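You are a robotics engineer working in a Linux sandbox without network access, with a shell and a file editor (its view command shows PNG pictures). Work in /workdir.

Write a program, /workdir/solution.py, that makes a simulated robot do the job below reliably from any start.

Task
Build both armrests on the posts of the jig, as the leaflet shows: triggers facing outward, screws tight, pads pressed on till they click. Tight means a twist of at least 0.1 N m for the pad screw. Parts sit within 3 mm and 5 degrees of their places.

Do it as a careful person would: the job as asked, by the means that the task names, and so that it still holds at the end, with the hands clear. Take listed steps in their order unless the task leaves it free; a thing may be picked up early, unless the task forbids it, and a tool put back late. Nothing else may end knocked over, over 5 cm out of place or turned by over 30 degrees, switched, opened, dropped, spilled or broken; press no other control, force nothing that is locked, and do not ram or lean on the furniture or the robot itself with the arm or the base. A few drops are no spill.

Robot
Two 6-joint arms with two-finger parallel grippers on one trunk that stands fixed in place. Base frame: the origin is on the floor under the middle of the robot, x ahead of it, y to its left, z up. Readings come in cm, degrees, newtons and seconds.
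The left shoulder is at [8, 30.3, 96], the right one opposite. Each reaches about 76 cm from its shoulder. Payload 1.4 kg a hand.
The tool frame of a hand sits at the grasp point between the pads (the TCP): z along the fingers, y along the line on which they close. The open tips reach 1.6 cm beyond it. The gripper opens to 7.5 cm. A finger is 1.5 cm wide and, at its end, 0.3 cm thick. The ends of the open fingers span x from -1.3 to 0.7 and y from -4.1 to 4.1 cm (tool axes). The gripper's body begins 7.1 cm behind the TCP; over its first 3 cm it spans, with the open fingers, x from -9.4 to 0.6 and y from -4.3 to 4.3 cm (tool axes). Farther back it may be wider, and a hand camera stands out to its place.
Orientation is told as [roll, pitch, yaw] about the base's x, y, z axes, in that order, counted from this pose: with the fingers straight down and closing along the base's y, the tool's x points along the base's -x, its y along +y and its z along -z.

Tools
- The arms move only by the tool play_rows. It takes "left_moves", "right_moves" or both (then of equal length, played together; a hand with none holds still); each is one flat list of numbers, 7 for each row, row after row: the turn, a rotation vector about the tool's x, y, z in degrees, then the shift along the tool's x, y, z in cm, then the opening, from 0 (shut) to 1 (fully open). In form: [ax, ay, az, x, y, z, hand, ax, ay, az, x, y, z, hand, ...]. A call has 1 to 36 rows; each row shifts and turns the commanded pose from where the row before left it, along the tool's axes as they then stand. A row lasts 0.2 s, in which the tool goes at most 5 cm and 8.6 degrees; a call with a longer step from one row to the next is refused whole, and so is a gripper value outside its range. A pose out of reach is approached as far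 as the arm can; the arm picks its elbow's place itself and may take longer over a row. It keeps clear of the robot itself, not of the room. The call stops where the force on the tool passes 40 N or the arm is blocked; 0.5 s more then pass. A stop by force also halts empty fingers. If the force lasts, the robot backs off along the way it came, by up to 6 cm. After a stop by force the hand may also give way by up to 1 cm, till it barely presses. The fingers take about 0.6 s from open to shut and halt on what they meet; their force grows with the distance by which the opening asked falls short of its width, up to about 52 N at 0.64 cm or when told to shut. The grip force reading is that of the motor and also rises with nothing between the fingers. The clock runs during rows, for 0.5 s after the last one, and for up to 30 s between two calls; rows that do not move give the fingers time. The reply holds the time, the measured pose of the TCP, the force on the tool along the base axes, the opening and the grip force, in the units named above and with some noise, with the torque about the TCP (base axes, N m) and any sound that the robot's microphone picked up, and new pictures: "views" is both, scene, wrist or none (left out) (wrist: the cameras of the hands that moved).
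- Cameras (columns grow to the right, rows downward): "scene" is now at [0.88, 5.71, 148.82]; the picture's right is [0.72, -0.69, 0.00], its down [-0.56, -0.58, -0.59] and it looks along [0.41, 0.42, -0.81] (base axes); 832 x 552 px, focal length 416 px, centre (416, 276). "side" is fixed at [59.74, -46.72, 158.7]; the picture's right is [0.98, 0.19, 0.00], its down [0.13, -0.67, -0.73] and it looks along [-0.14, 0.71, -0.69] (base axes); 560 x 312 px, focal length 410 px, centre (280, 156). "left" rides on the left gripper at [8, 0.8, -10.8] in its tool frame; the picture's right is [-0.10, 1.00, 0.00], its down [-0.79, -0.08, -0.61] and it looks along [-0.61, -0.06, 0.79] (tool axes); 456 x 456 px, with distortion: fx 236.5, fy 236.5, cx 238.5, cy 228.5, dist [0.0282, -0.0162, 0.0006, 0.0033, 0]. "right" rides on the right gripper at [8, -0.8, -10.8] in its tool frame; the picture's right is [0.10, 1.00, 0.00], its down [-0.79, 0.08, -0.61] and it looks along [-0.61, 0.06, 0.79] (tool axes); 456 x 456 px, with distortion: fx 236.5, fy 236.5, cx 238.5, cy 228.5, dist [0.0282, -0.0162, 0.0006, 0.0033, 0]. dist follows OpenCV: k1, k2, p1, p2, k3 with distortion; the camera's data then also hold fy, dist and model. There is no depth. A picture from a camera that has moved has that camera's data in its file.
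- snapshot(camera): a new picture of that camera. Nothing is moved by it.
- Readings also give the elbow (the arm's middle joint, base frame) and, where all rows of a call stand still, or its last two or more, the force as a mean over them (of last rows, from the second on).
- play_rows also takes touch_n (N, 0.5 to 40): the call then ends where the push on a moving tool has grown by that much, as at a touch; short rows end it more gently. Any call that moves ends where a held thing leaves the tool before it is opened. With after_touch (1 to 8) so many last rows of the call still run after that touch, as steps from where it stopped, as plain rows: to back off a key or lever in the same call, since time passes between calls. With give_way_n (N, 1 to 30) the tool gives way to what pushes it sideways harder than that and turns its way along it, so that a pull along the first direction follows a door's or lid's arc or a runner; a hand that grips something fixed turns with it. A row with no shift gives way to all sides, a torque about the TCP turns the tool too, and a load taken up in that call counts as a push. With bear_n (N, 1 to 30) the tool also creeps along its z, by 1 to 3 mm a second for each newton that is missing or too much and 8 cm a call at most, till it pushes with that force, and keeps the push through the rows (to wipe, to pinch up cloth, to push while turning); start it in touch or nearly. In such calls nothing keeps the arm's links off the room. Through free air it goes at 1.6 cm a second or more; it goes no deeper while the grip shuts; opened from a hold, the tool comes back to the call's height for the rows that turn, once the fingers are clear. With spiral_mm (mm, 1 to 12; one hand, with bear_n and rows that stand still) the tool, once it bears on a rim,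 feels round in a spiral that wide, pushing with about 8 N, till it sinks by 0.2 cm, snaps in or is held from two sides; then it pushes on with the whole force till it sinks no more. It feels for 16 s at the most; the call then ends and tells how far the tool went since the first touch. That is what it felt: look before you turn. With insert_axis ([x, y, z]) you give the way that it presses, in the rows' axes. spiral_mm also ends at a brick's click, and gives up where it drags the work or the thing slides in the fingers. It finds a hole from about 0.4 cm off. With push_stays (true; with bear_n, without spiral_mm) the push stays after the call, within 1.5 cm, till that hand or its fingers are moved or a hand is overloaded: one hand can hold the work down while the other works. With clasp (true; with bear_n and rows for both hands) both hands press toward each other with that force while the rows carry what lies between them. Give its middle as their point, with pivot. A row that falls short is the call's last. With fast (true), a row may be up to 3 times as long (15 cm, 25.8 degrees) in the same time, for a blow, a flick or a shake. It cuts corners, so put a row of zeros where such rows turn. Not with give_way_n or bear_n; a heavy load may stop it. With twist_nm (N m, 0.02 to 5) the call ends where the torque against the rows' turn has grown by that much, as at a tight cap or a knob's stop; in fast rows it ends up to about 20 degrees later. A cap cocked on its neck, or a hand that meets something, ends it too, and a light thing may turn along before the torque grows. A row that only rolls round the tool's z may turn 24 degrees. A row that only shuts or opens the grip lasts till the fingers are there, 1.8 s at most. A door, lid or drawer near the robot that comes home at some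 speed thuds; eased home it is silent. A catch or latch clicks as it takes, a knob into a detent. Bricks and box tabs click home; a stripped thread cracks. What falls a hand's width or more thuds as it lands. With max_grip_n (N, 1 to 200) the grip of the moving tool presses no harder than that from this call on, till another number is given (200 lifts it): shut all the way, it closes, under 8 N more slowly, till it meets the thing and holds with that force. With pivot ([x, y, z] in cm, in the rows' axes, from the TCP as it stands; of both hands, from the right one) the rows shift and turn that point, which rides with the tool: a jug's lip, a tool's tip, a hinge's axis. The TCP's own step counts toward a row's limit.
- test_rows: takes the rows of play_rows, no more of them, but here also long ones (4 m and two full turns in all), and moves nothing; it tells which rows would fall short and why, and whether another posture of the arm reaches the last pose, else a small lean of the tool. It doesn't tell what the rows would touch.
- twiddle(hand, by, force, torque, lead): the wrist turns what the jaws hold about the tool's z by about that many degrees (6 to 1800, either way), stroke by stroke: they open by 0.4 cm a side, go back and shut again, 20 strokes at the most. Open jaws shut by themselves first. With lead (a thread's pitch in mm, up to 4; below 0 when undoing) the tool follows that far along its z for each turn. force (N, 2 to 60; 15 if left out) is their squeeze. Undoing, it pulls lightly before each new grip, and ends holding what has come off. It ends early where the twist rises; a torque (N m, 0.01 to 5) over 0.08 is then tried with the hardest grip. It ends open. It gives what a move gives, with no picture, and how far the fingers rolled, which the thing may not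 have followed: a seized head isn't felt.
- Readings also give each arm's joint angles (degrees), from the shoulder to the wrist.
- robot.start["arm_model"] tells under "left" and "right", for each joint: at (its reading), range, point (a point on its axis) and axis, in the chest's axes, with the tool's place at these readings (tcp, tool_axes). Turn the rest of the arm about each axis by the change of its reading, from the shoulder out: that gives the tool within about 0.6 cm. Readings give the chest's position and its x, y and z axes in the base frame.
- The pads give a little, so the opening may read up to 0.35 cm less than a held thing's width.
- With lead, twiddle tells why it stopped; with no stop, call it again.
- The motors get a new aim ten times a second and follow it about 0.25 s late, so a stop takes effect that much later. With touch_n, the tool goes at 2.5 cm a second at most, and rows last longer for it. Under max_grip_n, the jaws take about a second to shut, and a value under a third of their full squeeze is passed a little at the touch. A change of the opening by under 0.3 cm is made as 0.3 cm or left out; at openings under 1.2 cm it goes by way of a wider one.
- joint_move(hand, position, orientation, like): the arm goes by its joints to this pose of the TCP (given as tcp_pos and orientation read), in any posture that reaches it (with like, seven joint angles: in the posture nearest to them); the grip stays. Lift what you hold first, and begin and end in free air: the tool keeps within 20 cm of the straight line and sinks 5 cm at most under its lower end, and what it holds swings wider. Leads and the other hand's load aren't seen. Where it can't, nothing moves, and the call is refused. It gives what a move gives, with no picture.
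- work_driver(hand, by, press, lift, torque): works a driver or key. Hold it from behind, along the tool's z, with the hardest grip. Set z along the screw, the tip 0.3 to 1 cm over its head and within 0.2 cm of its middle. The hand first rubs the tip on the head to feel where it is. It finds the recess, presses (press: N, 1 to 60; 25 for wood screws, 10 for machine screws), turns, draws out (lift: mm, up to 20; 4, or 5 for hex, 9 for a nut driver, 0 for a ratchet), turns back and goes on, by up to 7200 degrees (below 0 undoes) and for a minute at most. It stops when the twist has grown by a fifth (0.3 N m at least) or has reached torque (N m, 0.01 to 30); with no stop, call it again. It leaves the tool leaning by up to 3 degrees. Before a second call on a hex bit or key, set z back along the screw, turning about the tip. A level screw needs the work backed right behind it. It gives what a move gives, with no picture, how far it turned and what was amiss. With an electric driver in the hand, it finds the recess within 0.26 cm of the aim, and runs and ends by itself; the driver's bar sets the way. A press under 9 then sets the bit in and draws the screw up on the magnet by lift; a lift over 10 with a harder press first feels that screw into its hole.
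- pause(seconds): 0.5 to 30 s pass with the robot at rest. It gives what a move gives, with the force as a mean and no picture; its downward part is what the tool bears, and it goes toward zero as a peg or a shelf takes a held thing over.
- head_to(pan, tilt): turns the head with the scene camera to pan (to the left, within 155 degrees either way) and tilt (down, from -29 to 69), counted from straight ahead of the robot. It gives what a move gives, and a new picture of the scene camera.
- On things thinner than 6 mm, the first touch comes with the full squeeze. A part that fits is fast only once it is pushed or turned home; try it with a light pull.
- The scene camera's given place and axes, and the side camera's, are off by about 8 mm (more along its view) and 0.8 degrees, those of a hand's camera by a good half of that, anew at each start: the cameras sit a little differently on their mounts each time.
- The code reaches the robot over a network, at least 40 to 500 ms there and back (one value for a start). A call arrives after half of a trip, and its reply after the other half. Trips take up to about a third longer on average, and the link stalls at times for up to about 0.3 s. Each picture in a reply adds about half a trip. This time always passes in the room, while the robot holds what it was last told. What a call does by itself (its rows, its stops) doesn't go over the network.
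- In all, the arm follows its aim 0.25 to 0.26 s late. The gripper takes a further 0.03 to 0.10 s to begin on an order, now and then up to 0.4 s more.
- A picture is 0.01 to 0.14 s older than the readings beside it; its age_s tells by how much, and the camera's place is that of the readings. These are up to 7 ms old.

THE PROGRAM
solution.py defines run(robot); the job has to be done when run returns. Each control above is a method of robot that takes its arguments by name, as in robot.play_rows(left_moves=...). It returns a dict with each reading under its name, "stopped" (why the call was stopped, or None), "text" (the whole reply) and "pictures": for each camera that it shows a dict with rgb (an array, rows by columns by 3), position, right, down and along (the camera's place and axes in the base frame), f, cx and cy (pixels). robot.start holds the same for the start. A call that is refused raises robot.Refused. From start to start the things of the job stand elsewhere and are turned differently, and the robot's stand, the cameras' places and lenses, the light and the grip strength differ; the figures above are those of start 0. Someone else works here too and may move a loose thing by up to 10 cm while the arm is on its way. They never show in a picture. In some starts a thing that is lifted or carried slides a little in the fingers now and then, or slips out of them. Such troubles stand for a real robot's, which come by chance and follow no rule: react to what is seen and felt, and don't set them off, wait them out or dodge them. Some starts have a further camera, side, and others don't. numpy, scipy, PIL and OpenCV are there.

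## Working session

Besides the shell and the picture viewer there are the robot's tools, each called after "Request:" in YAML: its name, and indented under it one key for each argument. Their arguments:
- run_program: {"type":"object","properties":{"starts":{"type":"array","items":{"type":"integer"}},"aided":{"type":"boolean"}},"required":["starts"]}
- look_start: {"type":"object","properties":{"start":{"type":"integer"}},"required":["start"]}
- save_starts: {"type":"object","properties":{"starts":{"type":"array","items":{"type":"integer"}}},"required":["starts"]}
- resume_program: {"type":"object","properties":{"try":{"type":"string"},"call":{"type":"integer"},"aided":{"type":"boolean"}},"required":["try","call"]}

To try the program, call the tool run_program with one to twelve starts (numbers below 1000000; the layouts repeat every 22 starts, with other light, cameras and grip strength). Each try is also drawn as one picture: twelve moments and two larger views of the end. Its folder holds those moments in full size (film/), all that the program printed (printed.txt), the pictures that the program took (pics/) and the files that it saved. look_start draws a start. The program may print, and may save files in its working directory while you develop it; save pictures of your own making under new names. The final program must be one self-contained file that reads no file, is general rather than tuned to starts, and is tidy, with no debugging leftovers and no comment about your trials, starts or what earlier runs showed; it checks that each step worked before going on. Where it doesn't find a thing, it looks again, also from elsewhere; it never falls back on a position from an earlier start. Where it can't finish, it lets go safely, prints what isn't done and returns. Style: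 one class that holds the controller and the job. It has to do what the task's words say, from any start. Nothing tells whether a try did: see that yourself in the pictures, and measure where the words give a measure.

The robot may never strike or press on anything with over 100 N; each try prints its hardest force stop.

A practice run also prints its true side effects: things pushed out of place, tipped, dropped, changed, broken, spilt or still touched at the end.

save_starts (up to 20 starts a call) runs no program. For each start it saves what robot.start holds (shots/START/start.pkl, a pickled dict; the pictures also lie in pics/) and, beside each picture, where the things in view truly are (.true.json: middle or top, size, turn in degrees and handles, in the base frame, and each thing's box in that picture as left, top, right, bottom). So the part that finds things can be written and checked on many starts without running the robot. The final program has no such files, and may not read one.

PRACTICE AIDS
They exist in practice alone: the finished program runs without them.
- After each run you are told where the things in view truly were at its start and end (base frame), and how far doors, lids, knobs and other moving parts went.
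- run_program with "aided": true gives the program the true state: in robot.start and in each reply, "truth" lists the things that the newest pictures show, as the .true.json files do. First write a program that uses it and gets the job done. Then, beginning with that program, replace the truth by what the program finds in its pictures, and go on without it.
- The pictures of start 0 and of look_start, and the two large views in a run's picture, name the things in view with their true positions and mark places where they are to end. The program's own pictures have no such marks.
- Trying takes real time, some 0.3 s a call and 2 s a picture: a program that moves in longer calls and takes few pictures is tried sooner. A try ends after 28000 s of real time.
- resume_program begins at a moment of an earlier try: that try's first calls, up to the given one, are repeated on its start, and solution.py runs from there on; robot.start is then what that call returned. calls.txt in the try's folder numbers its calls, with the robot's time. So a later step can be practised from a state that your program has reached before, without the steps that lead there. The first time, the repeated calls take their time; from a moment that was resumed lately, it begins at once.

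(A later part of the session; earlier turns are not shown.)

View /workdir/v/b.png

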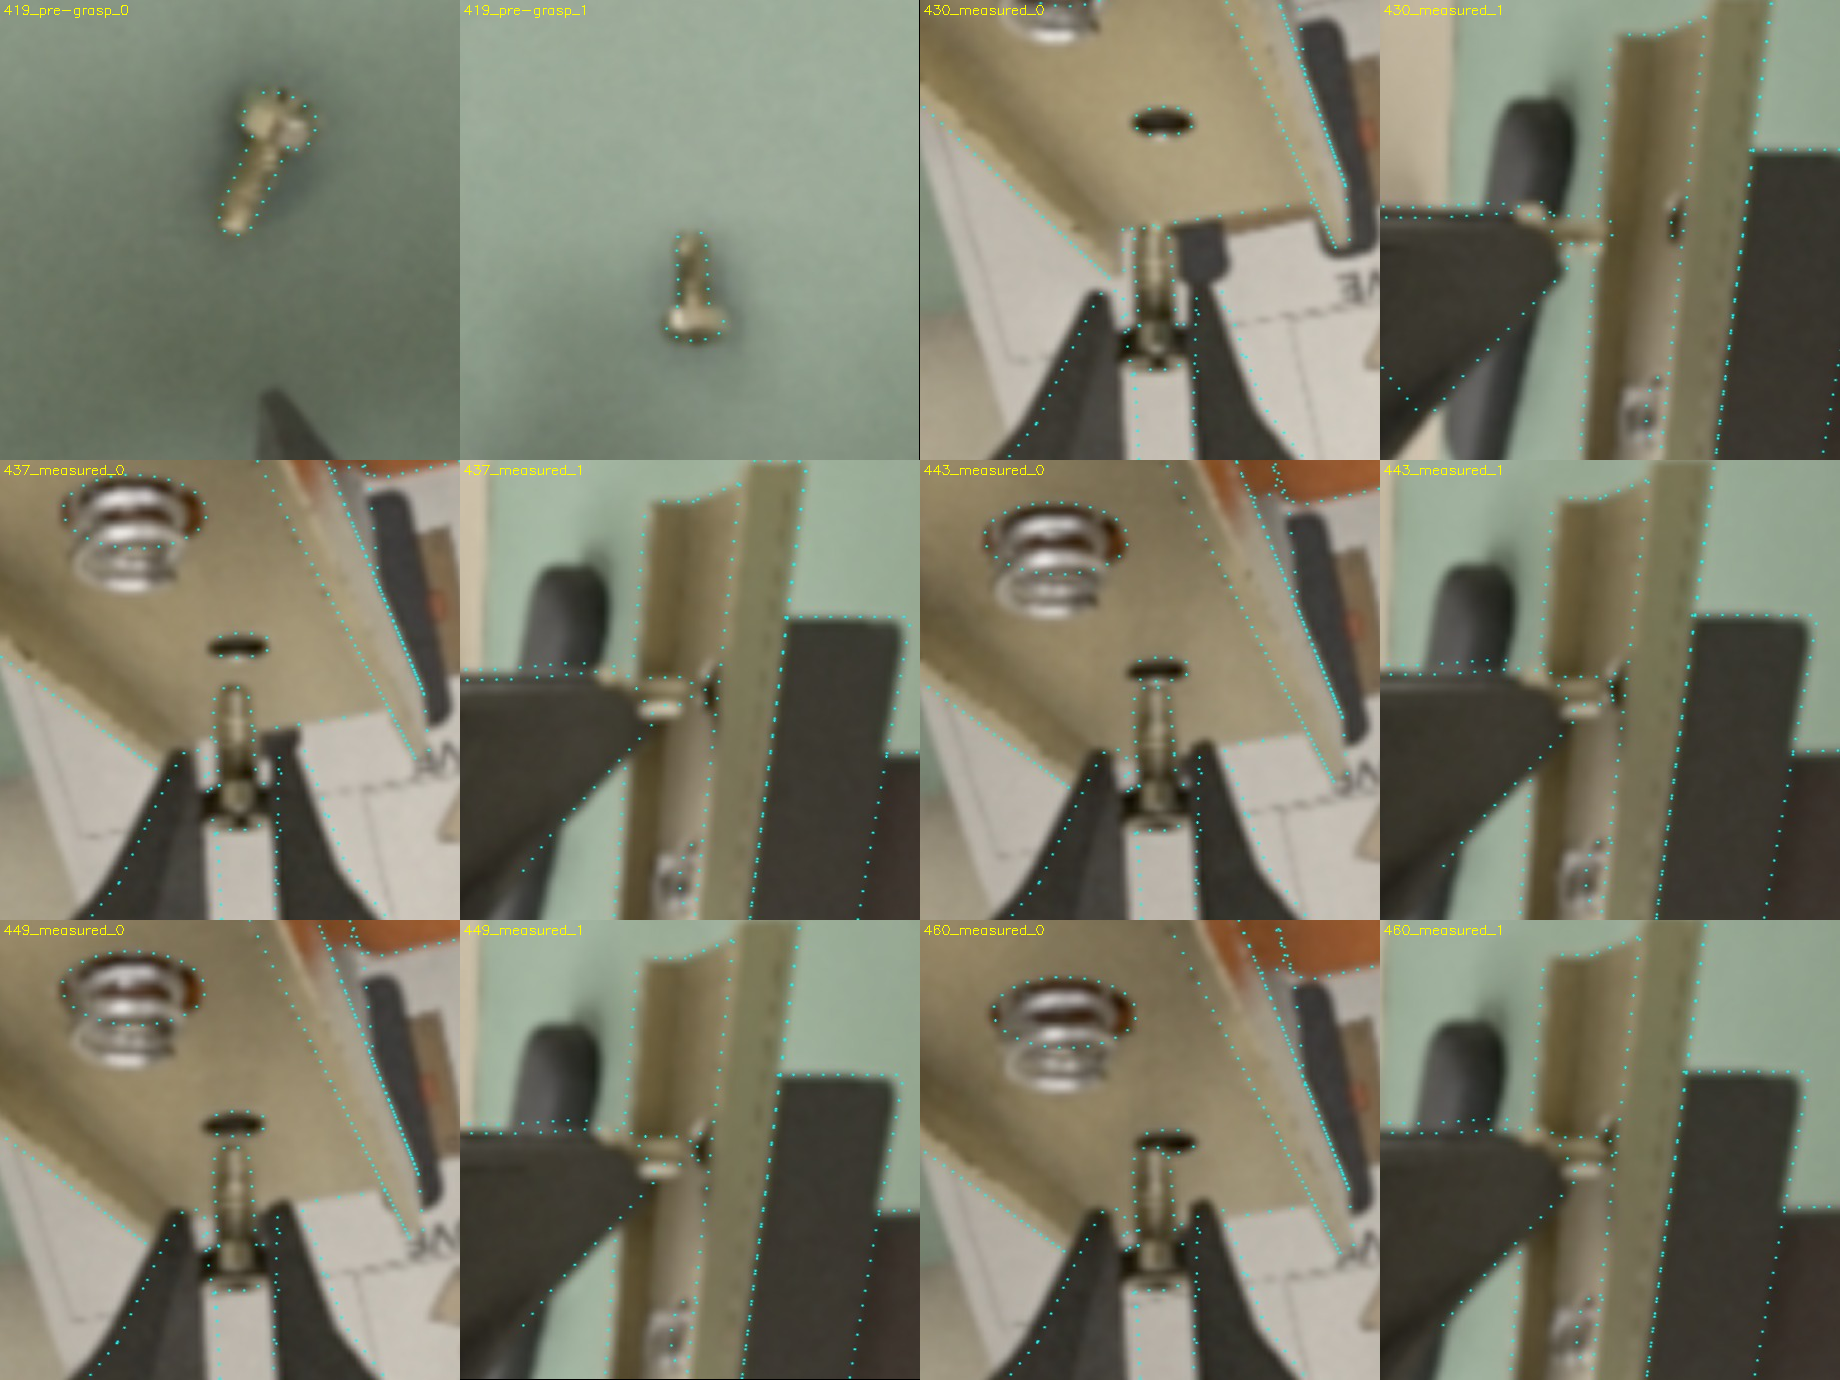

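```bash
cd /workdir; cat > t42.py <<'E'
import pickle,numpy as np
L=pickle.load(open('runs/032_start14/log.pkl','rb'))
for i in range(419,len(L)):
    T=[t for t in L[i][2].get('truth',[]) if t['name'] in('pad screw','pad plate','arm column') and abs(t['centre'][1]-9)<2]
    if T: print(i,L[i][0],[(t['name'][4:],t['centre'],t['yaw'],t['tilt'],t['size']) for t in T if t['name']=='pad screw'],[(t['centre'],t['yaw'],t['tilt']) for t in T if t['name']=='pad plate'])
print(L[439][2]['text'][:900])
E
python3 t42.py | cut -c1-200| awk 'NR%2==1' | head -40; python3 - <<'E'
import pickle,cv2,numpy as np,sys
sys.path.insert(0,'/workdir')
from vis0 import tile
L=pickle.load(open('/workdir/runs/032_start14/log.pkl','rb'))
print([(i,list(L[i][2]['pictures'])) for i in range(425,476) if L[i][2].get('pictures')])
E
```

```text
419 play_rows [] [([55.7, 9.0, 86.4], -89.0, 0)]
421 play_rows [] [([55.7, 9.0, 86.4], -89.0, 0)]
423 play_rows [] [([55.7, 9.0, 86.4], -89.0, 0)]
425 play_rows [] [([55.7, 9.0, 86.4], -89.0, 0)]
427 play_rows [('screw', [59.0, 8.9, 88.7], -176.0, 1, [1.1, 1.1, 1.8])] [([55.7, 9.0, 86.4], -89.0, 0)]
429 snapshot [('screw', [59.0, 8.9, 88.7], -176.0, 1, [1.1, 1.1, 1.8])] [([55.7, 9.0, 86.4], -89.0, 0)]
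431 play_rows [('screw', [59.2, 9.0, 87.8], -175.0, 2, [1.1, 1.1, 1.8])] [([55.7, 9.0, 86.4], -89.0, 0)]
433 snapshot [('screw', [59.1, 8.9, 87.7], -176.0, 2, [1.1, 1.1, 1.8])] [([55.7, 9.0, 86.4], -89.0, 0)]
435 play_rows [('screw', [59.1, 9.0, 87.7], -175.0, 2, [1.1, 1.1, 1.8])] [([55.7, 9.0, 86.4], -89.0, 0)]
437 snapshot [('screw', [59.1, 9.0, 87.7], -175.0, 2, [1.1, 1.1, 1.8])] [([55.7, 9.0, 86.4], -89.0, 0)]
439 play_rows [('screw', [59.1, 9.0, 87.1], -175.0, 2, [1.1, 1.1, 1.8])] [([55.7, 9.0, 86.4], -89.0, 0)]
441 play_rows [('screw', [59.1, 9.0, 87.4], -175.0, 2, [1.1, 1.1, 1.8])] [([55.7, 9.0, 86.4], -89.0, 0)]
443 snapshot [('screw', [59.1, 9.0, 87.4], -175.0, 2, [1.1, 1.1, 1.8])] [([55.7, 9.0, 86.4], -89.0, 0)]
445 play_rows [('screw', [59.1, 9.0, 87.1], -175.0, 2, [1.1, 1.1, 1.8])] [([55.7, 9.0, 86.4], -89.0, 0)]
447 play_rows [('screw', [59.1, 9.1, 87.5], -175.0, 2, [1.1, 1.1, 1.8])] [([55.7, 9.0, 86.4], -89.0, 0)]
449 snapshot [('screw', [59.1, 9.1, 87.5], -175.0, 2, [1.1, 1.1, 1.8])] [([55.7, 9.0, 86.4], -89.0, 0)]
451 play_rows [('screw', [59.1, 9.0, 87.1], -175.0, 3, [1.1, 1.1, 1.8])] [([55.7, 9.0, 86.4], -89.0, 0)]
453 play_rows [('screw', [59.2, 8.9, 87.4], -175.0, 2, [1.1, 1.1, 1.8])] [([55.7, 9.0, 86.4], -89.0, 0)]
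455 snapshot [('screw', [59.1, 8.9, 87.3], -175.0, 2, [1.1, 1.1, 1.8])] [([55.7, 9.0, 86.4], -89.0, 0)]
457 play_rows [('screw', [59.0, 9.0, 87.2], -175.0, 2, [1.1, 1.1, 1.8])] [([55.7, 9.0, 86.4], -89.0, 0)]
459 snapshot [('screw', [59.0, 9.0, 87.3], -175.0, 2, [1.1, 1.1, 1.8])] [([55.7, 9.0, 86.4], -89.0, 0)]
461 play_rows [('screw', [59.0, 9.0, 87.1], -175.0, 2, [1.1, 1.1, 1.8])] [([55.7, 9.0, 86.4], -89.0, 0)]
463 play_rows [('screw', [59.1, 8.9, 87.5], -175.0, 2, [1.1, 1.1, 1.8])] [([55.7, 9.0, 86.4], -89.0, 0)]
465 play_rows [('screw', [59.3, 9.1, 87.6], -175.0, 2, [1.1, 1.1, 1.8])] [([55.7, 9.0, 86.4], -89.0, 0)]
467 play_rows [('screw', [59.3, 9.1, 87.6], -175.0, 2, [1.1, 1.1, 1.8])] [([55.7, 9.0, 86.4], -89.0, 0)]
469 snapshot [('screw', [59.3, 9.1, 87.6], -175.0, 2, [1.1, 1.1, 1.8])] [([55.7, 9.0, 86.4], -89.0, 0)]
471 snapshot [('screw', [59.2, 9.0, 87.6], -175.0, 2, [1.1, 1.1, 1.8])] [([55.7, 9.0, 86.4], -89.0, 0)]
473 play_rows [('screw', [59.2, 9.0, 87.1], -175.0, 3, [1.1, 1.1, 1.8])] [([55.7, 9.0, 86.4], -89.0, 0)]
475 play_rows [('screw', [59.3, 9.0, 87.8], -175.0, 2, [1.1, 1.1, 1.8])] [([55.7, 9.0, 86.4], -89.0, 0)]
left_tcp_pos: [58.13, 8.96, 88.67]
left_wrist_force: [1.3, -0.5, 0.9]
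left_opening: 0.95
left_joint angles: [24.3, 41.3, 0.0, 76.8, 21.2, 100.7, 11.2]
right_tcp_pos: [53.18, -1.69, 96.36]
right_wrist_force: [0.3, -0.1, -0.2]
right_opening: 7.5
right_joint angles: [19.3, 31.1, 0.0, 116.1, -40.7, 35.2, -101.5]
left joints allow a turn about the tool's z of: [130.0, -110.0]
chest axes: [[1.0, 0.0, 0.0], [0.0, 1.0, 0.0], [0.0, 0.0, 1.0]]
[(429, ['left']), (430, ['right']), (433, ['left']), (434, ['right']), (436, ['left']), (437, ['right']), (442, ['left']), (443, ['right']), (448, ['left']), (449, ['right']), (455, ['left']), (456, ['right']), (459, ['left']), (460, ['right']), (468, ['left']), (469, ['right']), (471, ['left']), (472, ['right'])]
```

```bash
cd /workdir; cat > x7.py <<'E'
from devb import *
def run(robot):
    D=Dev(robot,'/workdir/runs/032_start14/state_fail.pkl')
    try:
        arm=D.arms['left'];post=D.posts[0];host=post.parts['column'];plate=post.parts['plate']
        D.note('plate in column',to_step(inv(host.pose)@plate.pose))
        rel=inv(host.pose)@arm.held.pose;off=shift(0,-3.6,8.6)@rot(Z,yaw_of(rel))
        tip=apply(arm.grip,[0,0,-1.4])
        miss=lambda:apply(inv(host.pose)@D.tool(arm),tip)-apply(off,[0,0,-1.4])
        for y in (-0.18,-0.25,-0.11,-0.32,-0.04):
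            for x in (0,-0.08,0.08):
                D.settle(arm,host.pose@shift(x,y,1.4)@off@inv(arm.grip),tip,0.12,0.6,0.035,7)
                for _ in range(2): D.dip(arm,tip,miss()[2]-0.9)
                m=miss();D.views(arm,D.other(arm));T=[(t['centre'],t['tilt']) for t in D.reply.get('truth',[]) if t['name'] in('pad screw','pad plate') and abs(t['centre'][1]-9)<2]
                D.note('touch',x,y,m,T)
                if m[2]<1.25: D.checkpoint('in%d'%D.n)
                D.dip(arm,tip,m[2]-1.8)
    except Exception: D.note(traceback.format_exc()[-500:]);D.checkpoint('fail')
    finally: D.save()
E
sed -i 's/from x5/from x7/' solution.py; cat solution.py
```

```text
import sys;sys.path.insert(0,'/workdir')
from x7 import run
```

Request:
resume_program:
  try: "032_start14"
  call: 475
  aided: true

```text
start 14: the program ran to its end; ended at 1278 s after 137 calls; force stops 0; side effects: ar screw1 is still touched; picture: runs/033_start14/film.png
truly, at the start (base frame, cm): arm column middle [54.2, 31.7, 78.2], turned -125.0 degrees; height trigger middle [42.3, 20.0, 74.8], turned -30.0 degrees; trigger spring middle [31.6, 13.2, 74.9], turned 105.0 degrees; pad plate middle [57.7, 21.4, 74.5], turned -102.0 degrees; arm column middle [57.4, -16.2, 78.2], turned 69.0 degrees; height trigger middle [43.8, -16.8, 74.8], turned 89.0 degrees; trigger spring middle [41.7, -26.1, 74.9], turned -49.0 degrees; pad plate middle [54.7, -25.4, 74.5], turned -86.0 degrees; pad screw middle [66.5, 13.4, 74.4], turned -91.0 degrees; pad screw middle [43.6, 14.0, 74.4], turned 78.0 degrees; arm pad middle [55.8, 49.9, 75.4], turned -115.0 degrees; pad screw middle [38.6, -12.0, 74.4], turned -152.0 degrees; arm pad middle [40.0, -36.8, 75.4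], turned 82.0 degrees; short gas lift middle [36.6, 76.5, 84.1], turned -90.0 degrees; edge strip middle [54.1, -44.0, 74.4], turned -90.0 degrees; back slat middle [55.6, -49.0, 75.4], turned 0.0 degrees
truly, at the end (base frame, cm): arm column middle [55.6, -5.0, 81.7], turned -91.0 degrees; height trigger middle [55.6, -6.4, 85.1], turned -90.0 degrees; trigger spring middle [55.5, -5.1, 85.8], turned 14.0 degrees; pad plate middle [55.7, 9.1, 86.4], turned -89.0 degrees; arm column middle [55.6, 9.0, 81.7], turned 90.0 degrees; height trigger middle [55.6, 10.3, 85.1], turned 90.0 degrees; trigger spring middle [55.6, 9.0, 85.8], turned 34.0 degrees; pad plate middle [55.7, -5.1, 86.4], turned -90.0 degrees; pad screw middle [66.5, 13.4, 74.4], turned -91.0 degrees; pad screw middle [59.1, 9.0, 87.7], turned -174.0 degrees; arm pad middle [55.8, 49.9, 75.4], turned -115.0 degrees; pad screw middle [52.7, -4.9, 86.5], turned -85.0 degrees; arm pad middle [40.0, -36.8, 75.4], turned 82.0 degrees; electric cross screwdriver middle [70.0, -13.8, 89.9], turned -90.0 degrees; way bar (green end pushed in: it drives in; red: o middle [69.5, -13.8, 84.8], slid to 0.5 (shut -0.5, open 0.5); leaflet middle [83.1, 18.0, 87.3], turned -82.0 degrees
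truly, parts that move: way bar (green end pushed in: it drives in; red: o slides from -5 (shut) to 5 (open) mm: 5 at the start, 5 to 5 on the way, 5 at the end; electric cross screwdriver shaft turns from 0 (shut) to 360 (open) degrees: 0 at the start, 0 to 0 on the way, 0 at the end
```

```bash
cd /workdir; ./nt.sh 033 'settle' 200
```

```text
475 plate in column [0.09 -0.10 8.38 -0.46 -0.68 0.62]
484 touch 0 -0.18 [0.02 -0.17 1.11] [([55.7, 9.0, 86.4], 0)]
484 CHECKPOINT in484 t=1070 real=15
493 touch -0.08 -0.18 [-0.11 -0.15 1.02] [([55.7, 9.1, 86.4], 0), ([59.3, 9.1, 86.7], 2)]
493 CHECKPOINT in493 t=1085 real=30
500 touch 0.08 -0.18 [0.08 -0.24 1.08] [([55.7, 9.1, 86.5], 1), ([59.4, 9.2, 86.8], 2)]
500 CHECKPOINT in500 t=1095 real=43
508 touch 0 -0.25 [0.06 -0.16 1.21] [([55.7, 9.1, 86.4], 0), ([59.3, 9.2, 86.9], 2)]
508 CHECKPOINT in508 t=1108 real=54
520 touch -0.08 -0.25 [-0.03 -0.13 1.32] [([55.7, 9.1, 86.4], 0), ([59.3, 9.1, 87.0], 2)]
532 touch 0.08 -0.25 [0.06 -0.24 1.31] [([55.7, 9.1, 86.4], 0), ([59.4, 9.2, 87.0], 2)]
539 touch 0 -0.11 [-0.05 -0.15 1.37] [([55.7, 9.1, 86.4], 0), ([59.3, 9.0, 87.0], 2)]
550 touch -0.08 -0.11 [-0.10 -0.12 1.41] [([55.7, 9.1, 86.4], 0), ([59.3, 9.0, 87.1], 2)]
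562 touch 0.08 -0.11 [0.06 -0.07 1.44] [([55.7, 9.1, 86.4], 0), ([59.2, 9.1, 87.1], 2)]
568 touch 0 -0.32 [-0.01 -0.34 1.52] [([55.7, 9.1, 86.4], 0), ([59.5, 9.0, 87.2], 2)]
577 touch -0.08 -0.32 [-0.09 -0.35 1.50] [([55.7, 9.1, 86.4], 0), ([59.4, 8.9, 87.2], 1)]
584 touch 0.08 -0.32 [0.04 -0.36 1.50] [([55.7, 9.1, 86.4], 0), ([59.4, 9.0, 87.2], 1)]
590 touch 0 -0.04 [0.00 -0.04 1.60] [([55.7, 9.1, 86.4], 0), ([59.2, 9.0, 87.3], 1)]
602 touch -0.08 -0.04 [-0.12 -0.15 1.62] [([55.7, 9.1, 86.4], 0), ([59.3, 8.9, 87.3], 1)]
611 touch 0.08 -0.04 [0.07 0.01 1.61] [([55.7, 9.1, 86.4], 0), ([59.1, 9.0, 87.3], 2)]
612 END t=1278 real=191 cpu=2
```

```bash
cd /workdir; cat > t43.py <<'E'
from dv import *
L=pickle.load(open(sys.argv[1]+'/log.pkl','rb'));h=sys.argv[2];nom=Record(side=SIDES[h],base=shift(6,30*SIDES[h],96))
for i in range(int(sys.argv[3]),int(sys.argv[4])):
    c,k,d,s=L[i]
    if c!='play_rows': continue
    q=s[h]['read'];P=forward(nom,q+NUDGES);J=np.array([np.r_[(p[:3,3]-P[0,:3,3])/100,Rotation.from_matrix(p[:3,:3]@P[0,:3,:3].T).as_rotvec()] for p in P[1:]])/np.radians(.01)
    tau=J@np.r_[d[h+'_wrist_force'],d[h+'_moment']]
    print(i,len(k.get(h+'_moves',[]))//7,'lag',fmt(s[h]['aim']-q),'-tau/K',fmt(-tau/STIFFNESS),'F',d[h+'_wrist_force'],'q2',fmt(q[1]))
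E
python3 t43.py runs/033_start14 left 476 612 | awk 'NR<28 || NR>88'
```

```text
476 8 lag [-0.25 0.33 -0.21 0.15 -0.08 -0.18] -tau/K [-0.11 -0.42 -0.60 -2.68 0.21 0.19] F [-2.1, 0.6, -1.0] q2 41.23
477 8 lag [-0.10 0.35 -0.26 0.05 -0.02 -0.20] -tau/K [0.26 -0.28 -0.54 -3.03 -0.55 0.35] F [-1.7, 1.4, -0.4] q2 41.22
478 8 lag [0.02 0.02 -0.24 -0.11 -0.00 -0.02] -tau/K [0.06 0.07 -0.17 -1.51 -0.13 0.00] F [-1.2, 0.6, 0.4] q2 41.55
479 8 lag [0.01 0.00 -0.23 0.32 0.07 0.14] -tau/K [0.09 -0.14 -0.30 -1.51 -0.20 -0.04] F [-1.2, 0.7, -0.3] q2 41.55
480 8 lag [0.01 0.02 -0.22 -0.05 0.00 -0.19] -tau/K [-0.18 0.27 0.25 1.01 0.27 -0.18] F [0.2, -0.6, 0.6] q2 41.53
481 6 lag [-0.06 0.14 -0.13 -0.01 -0.10 -0.05] -tau/K [0.06 -0.55 -1.27 -7.14 -0.25 0.38] F [-5.3, 2.3, -0.7] q2 42.29
482 6 lag [-0.07 0.20 -0.11 -0.00 -0.10 -0.05] -tau/K [0.47 -0.53 -1.08 -5.90 -1.10 0.39] F [-3.9, 2.8, -0.8] q2 42.30
485 6 lag [-0.07 -0.63 -0.12 -0.02 -0.11 -0.04] -tau/K [-0.26 -0.28 0.04 1.09 0.86 -0.19] F [1.1, -1.1, -0.9] q2 42.18
486 8 lag [-0.05 -0.51 -0.48 -0.03 -0.05 -0.02] -tau/K [-0.02 -0.20 -0.25 -1.17 -0.00 0.02] F [-0.7, 0.2, -0.4] q2 42.18
487 8 lag [0.04 -0.51 -0.01 -0.18 -0.01 0.09] -tau/K [0.06 -0.09 0.25 2.08 -0.10 -0.08] F [1.9, -0.6, -0.5] q2 42.19
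488 8 lag [0.03 -0.50 0.08 0.01 -0.06 0.07] -tau/K [0.18 -0.63 -0.54 -1.83 -0.56 -0.07] F [-0.6, 0.6, -1.6] q2 42.19
489 8 lag [-0.08 -0.49 0.10 -0.08 0.04 -0.08] -tau/K [0.20 -0.65 -0.62 -2.50 -0.30 0.19] F [-0.9, 0.9, -1.5] q2 42.18
490 6 lag [-0.03 0.09 0.17 0.08 0.06 -0.00] -tau/K [-0.06 0.14 -0.20 -1.82 -0.00 -0.11] F [-1.8, 0.5, 0.6] q2 42.86
491 6 lag [-0.03 0.12 0.19 0.05 0.07 -0.01] -tau/K [0.34 -0.08 -0.06 -0.17 -0.83 -0.07] F [0.3, 0.7, -0.2] q2 42.90
494 6 lag [-0.00 -0.47 0.11 0.12 0.11 -0.00] -tau/K [-0.06 0.20 0.82 5.10 0.49 -0.45] F [4.1, -1.8, 0.0] q2 42.53
495 8 lag [0.00 -0.47 0.33 -0.01 0.11 0.10] -tau/K [-0.20 0.50 1.02 5.71 0.35 -0.20] F [3.9, -2.1, 0.8] q2 42.52
496 8 lag [0.01 -0.50 0.09 -0.07 0.01 -0.09] -tau/K [0.18 0.04 0.18 1.17 -0.30 -0.13] F [1.1, 0.0, 0.0] q2 42.55
497 6 lag [-0.12 0.16 -0.01 0.38 -0.12 -0.09] -tau/K [-0.23 -0.13 -0.37 -2.24 0.61 0.04] F [-1.9, 0.2, -0.1] q2 43.42
498 6 lag [-0.07 0.18 -0.02 0.42 -0.13 -0.07] -tau/K [-0.07 0.04 -0.17 -1.20 0.33 -0.26] F [-1.3, 0.3, 0.2] q2 43.43
501 6 lag [-0.01 -0.64 -0.03 0.29 -0.03 -0.08] -tau/K [0.21 -0.87 -1.17 -5.59 -0.75 0.50] F [-3.4, 1.9, -1.8] q2 43.28
502 8 lag [-0.05 -0.33 -0.02 0.38 -0.08 -0.03] -tau/K [-0.17 -0.30 -0.22 -0.57 0.44 -0.43] F [-0.4, -0.4, -0.8] q2 42.96
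503 8 lag [-0.07 -0.28 -0.02 -0.22 0.04 -0.01] -tau/K [0.08 -0.11 -0.17 -0.90 -0.12 -0.04] F [-0.5, 0.4, -0.2] q2 42.93
504 8 lag [-0.09 -0.15 0.00 -0.00 -0.06 -0.03] -tau/K [-0.10 -0.28 -0.34 -1.43 0.51 -0.14] F [-1.1, 0.2, -0.7] q2 42.79
505 6 lag [-0.07 0.39 -0.02 -0.20 -0.02 -0.03] -tau/K [0.03 -0.75 -0.96 -4.48 -0.03 0.19] F [-2.8, 1.2, -1.6] q2 43.22
506 6 lag [-0.04 0.32 -0.02 -0.19 -0.01 0.03] -tau/K [0.16 -0.44 -0.98 -5.58 -0.44 0.26] F [-4.0, 2.0, -0.6] q2 43.23
509 6 lag [-0.15 0.14 0.02 -0.12 -0.01 -0.02] -tau/K [0.20 -0.69 -1.05 -5.45 -0.17 0.25] F [-3.3, 1.9, -1.3] q2 42.44
510 8 lag [-0.12 0.16 0.20 0.10 -0.05 -0.06] -tau/K [-0.15 0.61 0.80 3.78 0.40 -0.39] F [2.2, -1.3, 1.3] q2 42.43
588 6 lag [-0.27 0.73 -0.34 -0.04 -0.01 -0.01] -tau/K [-0.08 -0.42 -0.81 -4.44 0.23 0.02] F [-3.3, 1.1, -0.7] q2 42.41
591 6 lag [-0.24 -0.13 -0.29 -0.09 0.03 0.02] -tau/K [0.01 -0.24 0.31 2.97 0.28 -0.25] F [2.8, -1.1, -1.0] q2 42.30
592 8 lag [-0.25 -0.09 -0.33 0.02 -0.20 0.09] -tau/K [-0.20 0.05 0.50 3.36 0.51 -0.24] F [2.6, -1.6, -0.2] q2 42.25
593 8 lag [-0.17 -0.05 -0.37 0.24 0.20 0.06] -tau/K [-0.38 -0.77 -0.60 -1.79 0.92 -0.02] F [-0.9, -0.6, -2.0] q2 42.21
594 8 lag [-0.19 -0.02 -0.33 -0.20 -0.08 0.00] -tau/K [-0.24 -0.59 -0.35 -0.64 0.69 -0.05] F [0.0, -0.6, -1.6] q2 42.18
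595 8 lag [-0.23 -0.03 -0.39 0.18 0.20 0.11] -tau/K [-0.39 0.58 1.22 6.85 0.93 -0.09] F [4.6, -2.8, 0.9] q2 42.19
596 8 lag [-0.25 -0.02 -0.39 -0.18 -0.09 0.11] -tau/K [-0.34 0.11 0.72 4.80 1.00 -0.69] F [3.5, -2.4, -0.2] q2 42.18
597 8 lag [-0.16 -0.03 -0.32 -0.21 -0.02 -0.02] -tau/K [-0.19 0.05 0.63 4.31 0.37 -0.54] F [3.4, -2.0, -0.3] q2 42.19
598 8 lag [-0.27 -0.01 -0.36 0.04 -0.10 0.03] -tau/K [0.04 -0.12 0.34 2.71 0.08 0.02] F [2.6, -0.9, -0.6] q2 42.17
599 6 lag [-0.24 0.69 -0.32 0.12 0.02 0.04] -tau/K [-0.06 -0.29 -0.51 -2.72 0.15 0.04] F [-1.9, 0.6, -0.5] q2 42.48
600 6 lag [-0.27 0.74 -0.34 0.22 0.05 0.04] -tau/K [-0.26 -0.44 -0.58 -2.62 0.63 -0.18] F [-2.0, 0.1, -1.0] q2 42.47
603 6 lag [-0.23 0.11 -0.42 0.31 0.02 0.01] -tau/K [-0.13 0.26 0.83 5.09 0.45 -0.35] F [3.8, -1.9, 0.2] q2 42.15
604 8 lag [-0.31 0.06 -0.37 0.19 0.00 -0.14] -tau/K [-0.10 -0.33 -0.51 -2.66 0.44 -0.02] F [-1.8, 0.5, -0.6] q2 42.19
605 8 lag [-0.21 0.12 -0.42 0.06 0.19 0.07] -tau/K [-0.22 -0.05 0.42 3.02 0.50 -0.18] F [2.5, -1.6, -0.4] q2 42.13
606 8 lag [-0.25 0.01 -0.30 0.14 -0.09 -0.14] -tau/K [0.21 -0.48 -0.89 -4.74 -0.71 0.44] F [-3.3, 1.9, -0.9] q2 42.25
607 8 lag [-0.24 0.10 -0.41 0.14 0.10 0.08] -tau/K [-0.15 -0.24 0.09 1.33 0.53 -0.46] F [1.3, -1.0, -0.8] q2 42.15
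608 6 lag [-0.20 0.84 -0.45 0.01 0.05 0.02] -tau/K [-0.08 0.46 0.69 3.47 0.21 -0.16] F [2.2, -1.1, 0.9] q2 42.28
609 6 lag [-0.23 0.79 -0.48 -0.12 0.00 -0.01] -tau/K [0.19 -0.11 -0.10 -0.33 -0.32 0.02] F [0.0, 0.5, -0.3] q2 42.30
```

```bash
cd /workdir; cat > t44.py <<'E'
from dv import *
for run in sys.argv[1:]:
  L=pickle.load(open('runs/'+run+'/log.pkl','rb'))
  for h in SIDES:
    nom=Record(side=SIDES[h],base=shift(6,30*SIDES[h],96));cmd=None;out=[];prev=None
    for i,(c,k,d,s) in enumerate(L):
        if not s: continue
        if cmd is None or (c=='play_rows' and d['stopped']): cmd=forward(nom,s[h]['aim']);prev=s[h]['read'];continue
        if c!='play_rows' or h+'_moves' not in k: continue
        Q=[]
        for r in np.reshape(k[h+'_moves'],(-1,7)): cmd=cmd@from_step(np.r_[r[3:6],r[:3]]);Q.append(inverse(nom,cmd))
        Q=np.array(Q);q=s[h]['read'];dq=q-prev;prev=q
        if len(Q)<12 and abs(dq).max()<5 and abs(dq[1])>0.12:
            w=np.sign(dq[1]);ext=(w*Q[-7:,1]).max()*w;t=forward(nom,q);reach=norm(t[:2,3]-nom.base[:2,3])
            out.append((i,reach,w,dq[1],ext-q[1],Q[-1,1]-q[1]))
    print(run,h);g=[]
    for o in out:
        if g and abs(o[1]-g[-1][-1][1])<1.5: g[-1].append(o)
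        else: g.append([o])
    for x in g:
        x=np.array(x);print('  reach %.0f'%x[:,1].mean(),'down',fmt(x[x[:,2]>0,4]),'up',fmt(x[x[:,2]<0,4]))
E
python3 t44.py 029_start14 030_start14 032_start14 033_start14 | cut -c1-230
```

```text
029_start14 left
  reach 60 down [1.07] up []
  reach 53 down [0.94 0.70] up [-0.45]
029_start14 right
  reach 62 down [0.65 1.03] up []
  reach 55 down [0.91 1.31 1.32 1.31 0.69 0.34] up [-1.66 -1.41 -1.12]
  reach 36 down [0.33] up []
  reach 63 down [0.26 0.51 0.70] up []
030_start14 left
  reach 50 down [0.96] up []
  reach 52 down [0.33 0.46] up [-0.90]
030_start14 right
  reach 55 down [34 34 34] up [30 30 34]
  reach 47 down [63] up []
  reach 54 down [31] up [30]
032_start14 left
  reach 21 down [0.55 0.25] up []
  reach 56 down [1.22 1.04 1.29 1.35 1.08 1.07] up [-0.97 -0.93 -0.89 -0.54]
032_start14 right
033_start14 left
  reach 56 down [1.35 1.48 1.45 1.52 1.14 1.41 1.19 1.20 1.23 1.46 1.29 1.27 1.50 1.35 1.45 1.58] up [-0.87 -0.72 -0.88 -0.57 -0.87 -0.69 -0.95 -0.86 -0.72 -0.96 -0.95 -0.87 -0.96 -0.81 -0.72 -0.61]
033_start14 right
```

```bash
cd /workdir; python3 - <<'E'
import re
p='src/c_motion.py';s=open(p).read()
a=s.index('    def drive(');b=s.index('    def line_joints(')
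s=s[:a]+'''    def drive(self, arm, path, learn=0.8, shake=True, push=None, widen=0.5, **options):
        """Move through true joint angles. The large joints are led by their friction; a slight tremor frees the wrist of its own.

        Push is a point of the tool and the force that it is to exert. Learn is the share of the miss that is made up for
        from now on, and widen the part of that which is put down to friction."""
        aims, last, way, shaken = [], self.joints(arm), np.zeros(6), WRIST & shake
        rest = arm.read + np.clip(arm.aim - arm.load - arm.read, -0.5, 0.5)
        for q in path:
            moving = (abs(q - last) > 0.03) | shaken
            way, last = np.where(moving, np.copysign(1, q - last), way), np.where(moving, q, last)
            arm.load = self.lead(arm, last, *push) if push else np.zeros(6)
            if arm.held:
                part = PARTS[arm.held.kind]
                arm.load += self.lead(arm, last, apply(arm.grip, part.middle), [0, 0, part.weight])
            friction = arm.friction * (FRICTION_PLAY + FRICTION_BY_REACH * norm((forward(arm, last) - arm.base)[:2, 3]))
            slack_aim = np.where(way == 0, rest, last - arm.offset + way * arm.backlash) + arm.load
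            aims.append(slack_aim + way * friction * ~shaken)
        aims += [aims[-1]] * 2 + [slack_aim] * (len(TREMOR) - 3 if shake else 1)
        sizes = [0.75] * (len(aims) - len(TREMOR)) + TREMOR
        reply = self.play(arm, [aim + (-1) ** k * sizes[k] * shaken for k, aim in enumerate(aims)], **options)
        if not reply['stopped']:
            short = learn * way * (last - self.joints(arm))
            wider = np.clip(arm.friction + widen * ~WRIST * short / friction * arm.friction, 0.6, 1.5) / arm.friction - 1
            arm.friction = arm.friction * (1 + wider)
            arm.aim -= way * (short - wider * friction)
        return reply

'''+s[b:]
s=s.replace("learn=1, shake=False, **options)","learn=1, shake=False, widen=0, **options)")
s=s.replace("slack=np.zeros(6), load=np.zeros(6),","slack=np.zeros(6), load=np.zeros(6), friction=np.ones(6),")
a=s.index('    def dip(');b=s.index('    def jaws(')
s=s[:a]+'''    def dip(self, arm, point, depth, force=0):
        """Lower a point of the tool with the shoulder joint alone; force (N) is added to what that takes in free air."""
        q, rate = self.joints(arm), -self.shoulder_arc(arm, point)[2]
        turn = depth / rate + force * rate / np.radians(100) / STIFFNESS[1]
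        self.drive(arm, q + np.outer([0.33, 0.67, 1], [0, turn, 0, 0, 0, 0]), learn=0, shake=False)

'''+s[b:]
open(p,'w').write(s)
p='src/a_geo.py';s=open(p).read()
s=s.replace("FRICTION_PLAY = np.array([0.22, 0.8, 0.28, 0.35, 0.3, 0.3])","FRICTION_PLAY = np.array([0.22, 0.1, 0.28, 0.35, 0.3, 0.3])\nFRICTION_BY_REACH = np.array([0, 0.016, 0, 0, 0, 0])")
open(p,'w').write(s)
p='devb.py';s=open(p).read()
s=s.replace("for a in s.arms.values()]\n    def checkpoint","for a in s.arms.values()];[vars(a).setdefault('friction',np.ones(6)) for a in s.arms.values()]\n    def checkpoint")
open(p,'w').write(s)
E
cat > x7.py <<'E'
from devb import *
def run(robot):
    D=Dev(robot,'/workdir/runs/032_start14/state_fail.pkl')
    try:
        arm=D.arms['left'];post=D.posts[0];host=post.parts['column'];plate=post.parts['plate']
        rel=inv(host.pose)@arm.held.pose;off=shift(0,-3.6,8.6)@rot(Z,yaw_of(rel))
        tip=apply(arm.grip,[0,0,-1.4])
        miss=lambda:apply(inv(host.pose)@D.tool(arm),tip)-apply(off,[0,0,-1.4])
        def tr(tag):
            m=miss();D.views(D.other(arm),arm);T=[(t['centre'],t['tilt']) for t in D.reply.get('truth',[]) if t['name'] in('pad screw','pad plate') and abs(t['centre'][1]-9)<2]
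            D.note(tag,m,T,arm.friction)
        for x,y in ((0,-0.06),(0,0.04),(0.08,-0.06),(-0.08,-0.06),(0,-0.16),(0,-0.26),(0,0.14),(0,-0.06)):
            D.settle(arm,host.pose@shift(x,y,1.4)@off@inv(arm.grip),tip,0.12,0.6,0.035,7);D.note('aim',x,y,miss())
            for f in (0,1.5,3):
                D.dip(arm,tip,miss()[2]-0.9,f);D.note('  dip',f,miss())
            tr('touch');D.checkpoint('in%d'%D.n)
            D.dip(arm,tip,miss()[2]-1.8)
    except Exception: D.note(traceback.format_exc()[-500:]);D.checkpoint('fail')
    finally: D.save()
E
```

```text
(no output)
```

Request:
resume_program:
  try: "032_start14"
  call: 475
  aided: true

```text
start 14: the program ran to its end; ended at 1187 s after 80 calls; force stops 0; side effects: ar plate0 is still touched; ar screw1 is still touched; picture: runs/034_start14/film.png
truly, at the start (base frame, cm): arm column middle [54.2, 31.7, 78.2], turned -125.0 degrees; height trigger middle [42.3, 20.0, 74.8], turned -30.0 degrees; trigger spring middle [31.6, 13.2, 74.9], turned 105.0 degrees; pad plate middle [57.7, 21.4, 74.5], turned -102.0 degrees; arm column middle [57.4, -16.2, 78.2], turned 69.0 degrees; height trigger middle [43.8, -16.8, 74.8], turned 89.0 degrees; trigger spring middle [41.7, -26.1, 74.9], turned -49.0 degrees; pad plate middle [54.7, -25.4, 74.5], turned -86.0 degrees; pad screw middle [66.5, 13.4, 74.4], turned -91.0 degrees; pad screw middle [43.6, 14.0, 74.4], turned 78.0 degrees; arm pad middle [55.8, 49.9, 75.4], turned -115.0 degrees; pad screw middle [38.6, -12.0, 74.4], turned -152.0 degrees; arm pad middle [40.0, -36.8, 75.4], turned 82.0 degrees; short gas lift middle [36.6, 76.5, 84.1], turned -90.0 degrees; edge strip middle [54.1, -44.0, 74.4], turned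 -90.0 degrees; back slat middle [55.6, -49.0, 75.4], turned 0.0 degrees
truly, at the end (base frame, cm): arm column middle [55.6, -5.0, 81.7], turned -91.0 degrees; height trigger middle [55.6, -6.4, 85.1], turned -90.0 degrees; trigger spring middle [55.5, -5.1, 85.8], turned 14.0 degrees; pad plate middle [58.8, 5.3, 85.6], turned -4.0 degrees; arm column middle [55.6, 9.0, 81.7], turned 91.0 degrees; height trigger middle [55.6, 10.3, 85.1], turned 90.0 degrees; trigger spring middle [55.7, 9.0, 85.9], turned 21.0 degrees; pad plate middle [55.7, -5.1, 86.4], turned -90.0 degrees; pad screw middle [66.5, 13.4, 74.4], turned -91.0 degrees; pad screw middle [59.2, 8.8, 87.5], turned -174.0 degrees; arm pad middle [55.8, 49.9, 75.4], turned -115.0 degrees; pad screw middle [52.7, -4.9, 86.5], turned -85.0 degrees; arm pad middle [40.0, -36.8, 75.4], turned 82.0 degrees; electric cross screwdriver middle [70.0, -13.8, 89.9], turned -90.0 degrees; way bar (green end pushed in: it drives in; red: o middle [69.5, -13.8, 84.8], slid to 0.5 (shut -0.5, open 0.5); electric cross screwdriver shaft middle [70.1, -13.8, 79.5], turned to 0.0 degrees (shut 0.0, open 360.0)
truly, parts that move: way bar (green end pushed in: it drives in; red: o slides from -5 (shut) to 5 (open) mm: 5 at the start, 5 to 5 on the way, 5 at the end; electric cross screwdriver shaft turns from 0 (shut) to 360 (open) degrees: 0 at the start, 0 to 0 on the way, 0 at the end
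```

```bash
cd /workdir; ./nt.sh 034 'settle' 200
```

```text
477 aim 0 -0.06 [-0.01 -0.11 1.71]
478   dip 0 [0.03 -0.05 1.17]
479   dip 1.50 [0.05 -0.08 1.09]
480   dip 3 [-0.02 -0.24 1.06]
482 touch [-0.02 -0.24 1.06] [([55.8, 9.1, 86.5], 0), ([59.4, 9.1, 86.8], 2)] [1.45 1.00 0.60 1.00 1.00 1.00]
482 CHECKPOINT in482 t=1066 real=20
488 aim 0 0.04 [-0.05 -0.05 1.85]
489   dip 0 [-0.00 0.05 1.24]
490   dip 1.50 [-0.01 0.02 1.11]
491   dip 3 [-0.06 -0.08 1.10]
493 touch [-0.06 -0.08 1.10] [([55.7, 9.1, 86.5], 1), ([59.2, 9.1, 86.8], 2)] [1.45 1.00 0.60 1.00 1.00 1.00]
493 CHECKPOINT in493 t=1084 real=54
496 aim 0.08 -0.06 [0.06 -0.13 1.77]
497   dip 0 [0.09 -0.06 1.33]
498   dip 1.50 [0.13 -0.10 1.12]
499   dip 3 [0.11 -0.23 1.07]
501 touch [0.11 -0.23 1.07] [([55.7, 9.1, 86.5], 1), ([59.4, 9.2, 86.8], 2)] [1.50 1.00 0.86 1.00 1.00 1.00]
501 CHECKPOINT in501 t=1096 real=80
505 aim -0.08 -0.06 [-0.10 -0.14 1.77]
506   dip 0 [-0.09 -0.10 1.36]
507   dip 1.50 [-0.34 -0.40 1.20]
508   dip 3 [-0.40 -0.61 1.10]
510 touch [-0.40 -0.61 1.10] [([56.6, 7.3, 87.1], 12), ([59.7, 8.7, 86.8], 3)] [1.50 1.00 0.86 1.00 1.00 1.00]
510 CHECKPOINT in510 t=1110 real=103
516 aim 0 -0.16 [-0.01 -0.18 1.74]
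517   dip 0 [0.01 -0.13 1.28]
518   dip 1.50 [0.03 -0.11 1.12]
519   dip 3 [0.05 -0.13 1.08]
521 touch [0.05 -0.13 1.08] [([59.1, 8.8, 86.8], 5)] [1.50 1.00 0.86 1.00 1.00 1.00]
521 CHECKPOINT in521 t=1129 real=138
528 aim 0 -0.26 [-0.02 -0.32 1.82]
529   dip 0 [0.00 -0.28 1.65]
530   dip 1.50 [0.19 -0.27 1.03]
531   dip 3 [0.22 -0.27 0.66]
533 touch [0.22 -0.27 0.66] [([59.3, 9.0, 86.4], 1)] [1.50 1.00 1.50 1.00 1.00 1.00]
533 CHECKPOINT in533 t=1150 real=175
537 aim 0 0.14 [0.00 0.13 1.66]
538   dip 0 [0.04 0.15 1.42]
539   dip 1.50 [0.06 0.17 1.16]
540   dip 3 [0.04 0.13 1.07]
542 touch [0.04 0.13 1.07] [([59.0, 9.0, 86.8], 1)] [1.50 1.00 1.50 1.00 1.00 1.00]
542 CHECKPOINT in542 t=1164 real=199
549 aim 0 -0.06 [-0.00 -0.12 1.85]
550   dip 0 [0.02 -0.08 1.44]
551   dip 1.50 [0.09 -0.06 1.13]
552   dip 3 [0.08 -0.09 1.02]
554 touch [0.08 -0.09 1.02] [([59.2, 9.0, 86.8], 1)] [1.50 1.00 1.50 1.00 1.00 1.00]
554 CHECKPOINT in554 t=1184 real=235
555 END t=1186 real=239 cpu=2
```

```bash
cd /workdir; python3 lp.py 034_start14 4 2.4 140 330 130 320 481 482 492 493 500 501 509 510 532 533 553 554; cp v/a.png v/b.png
```

```text
(no output)
```

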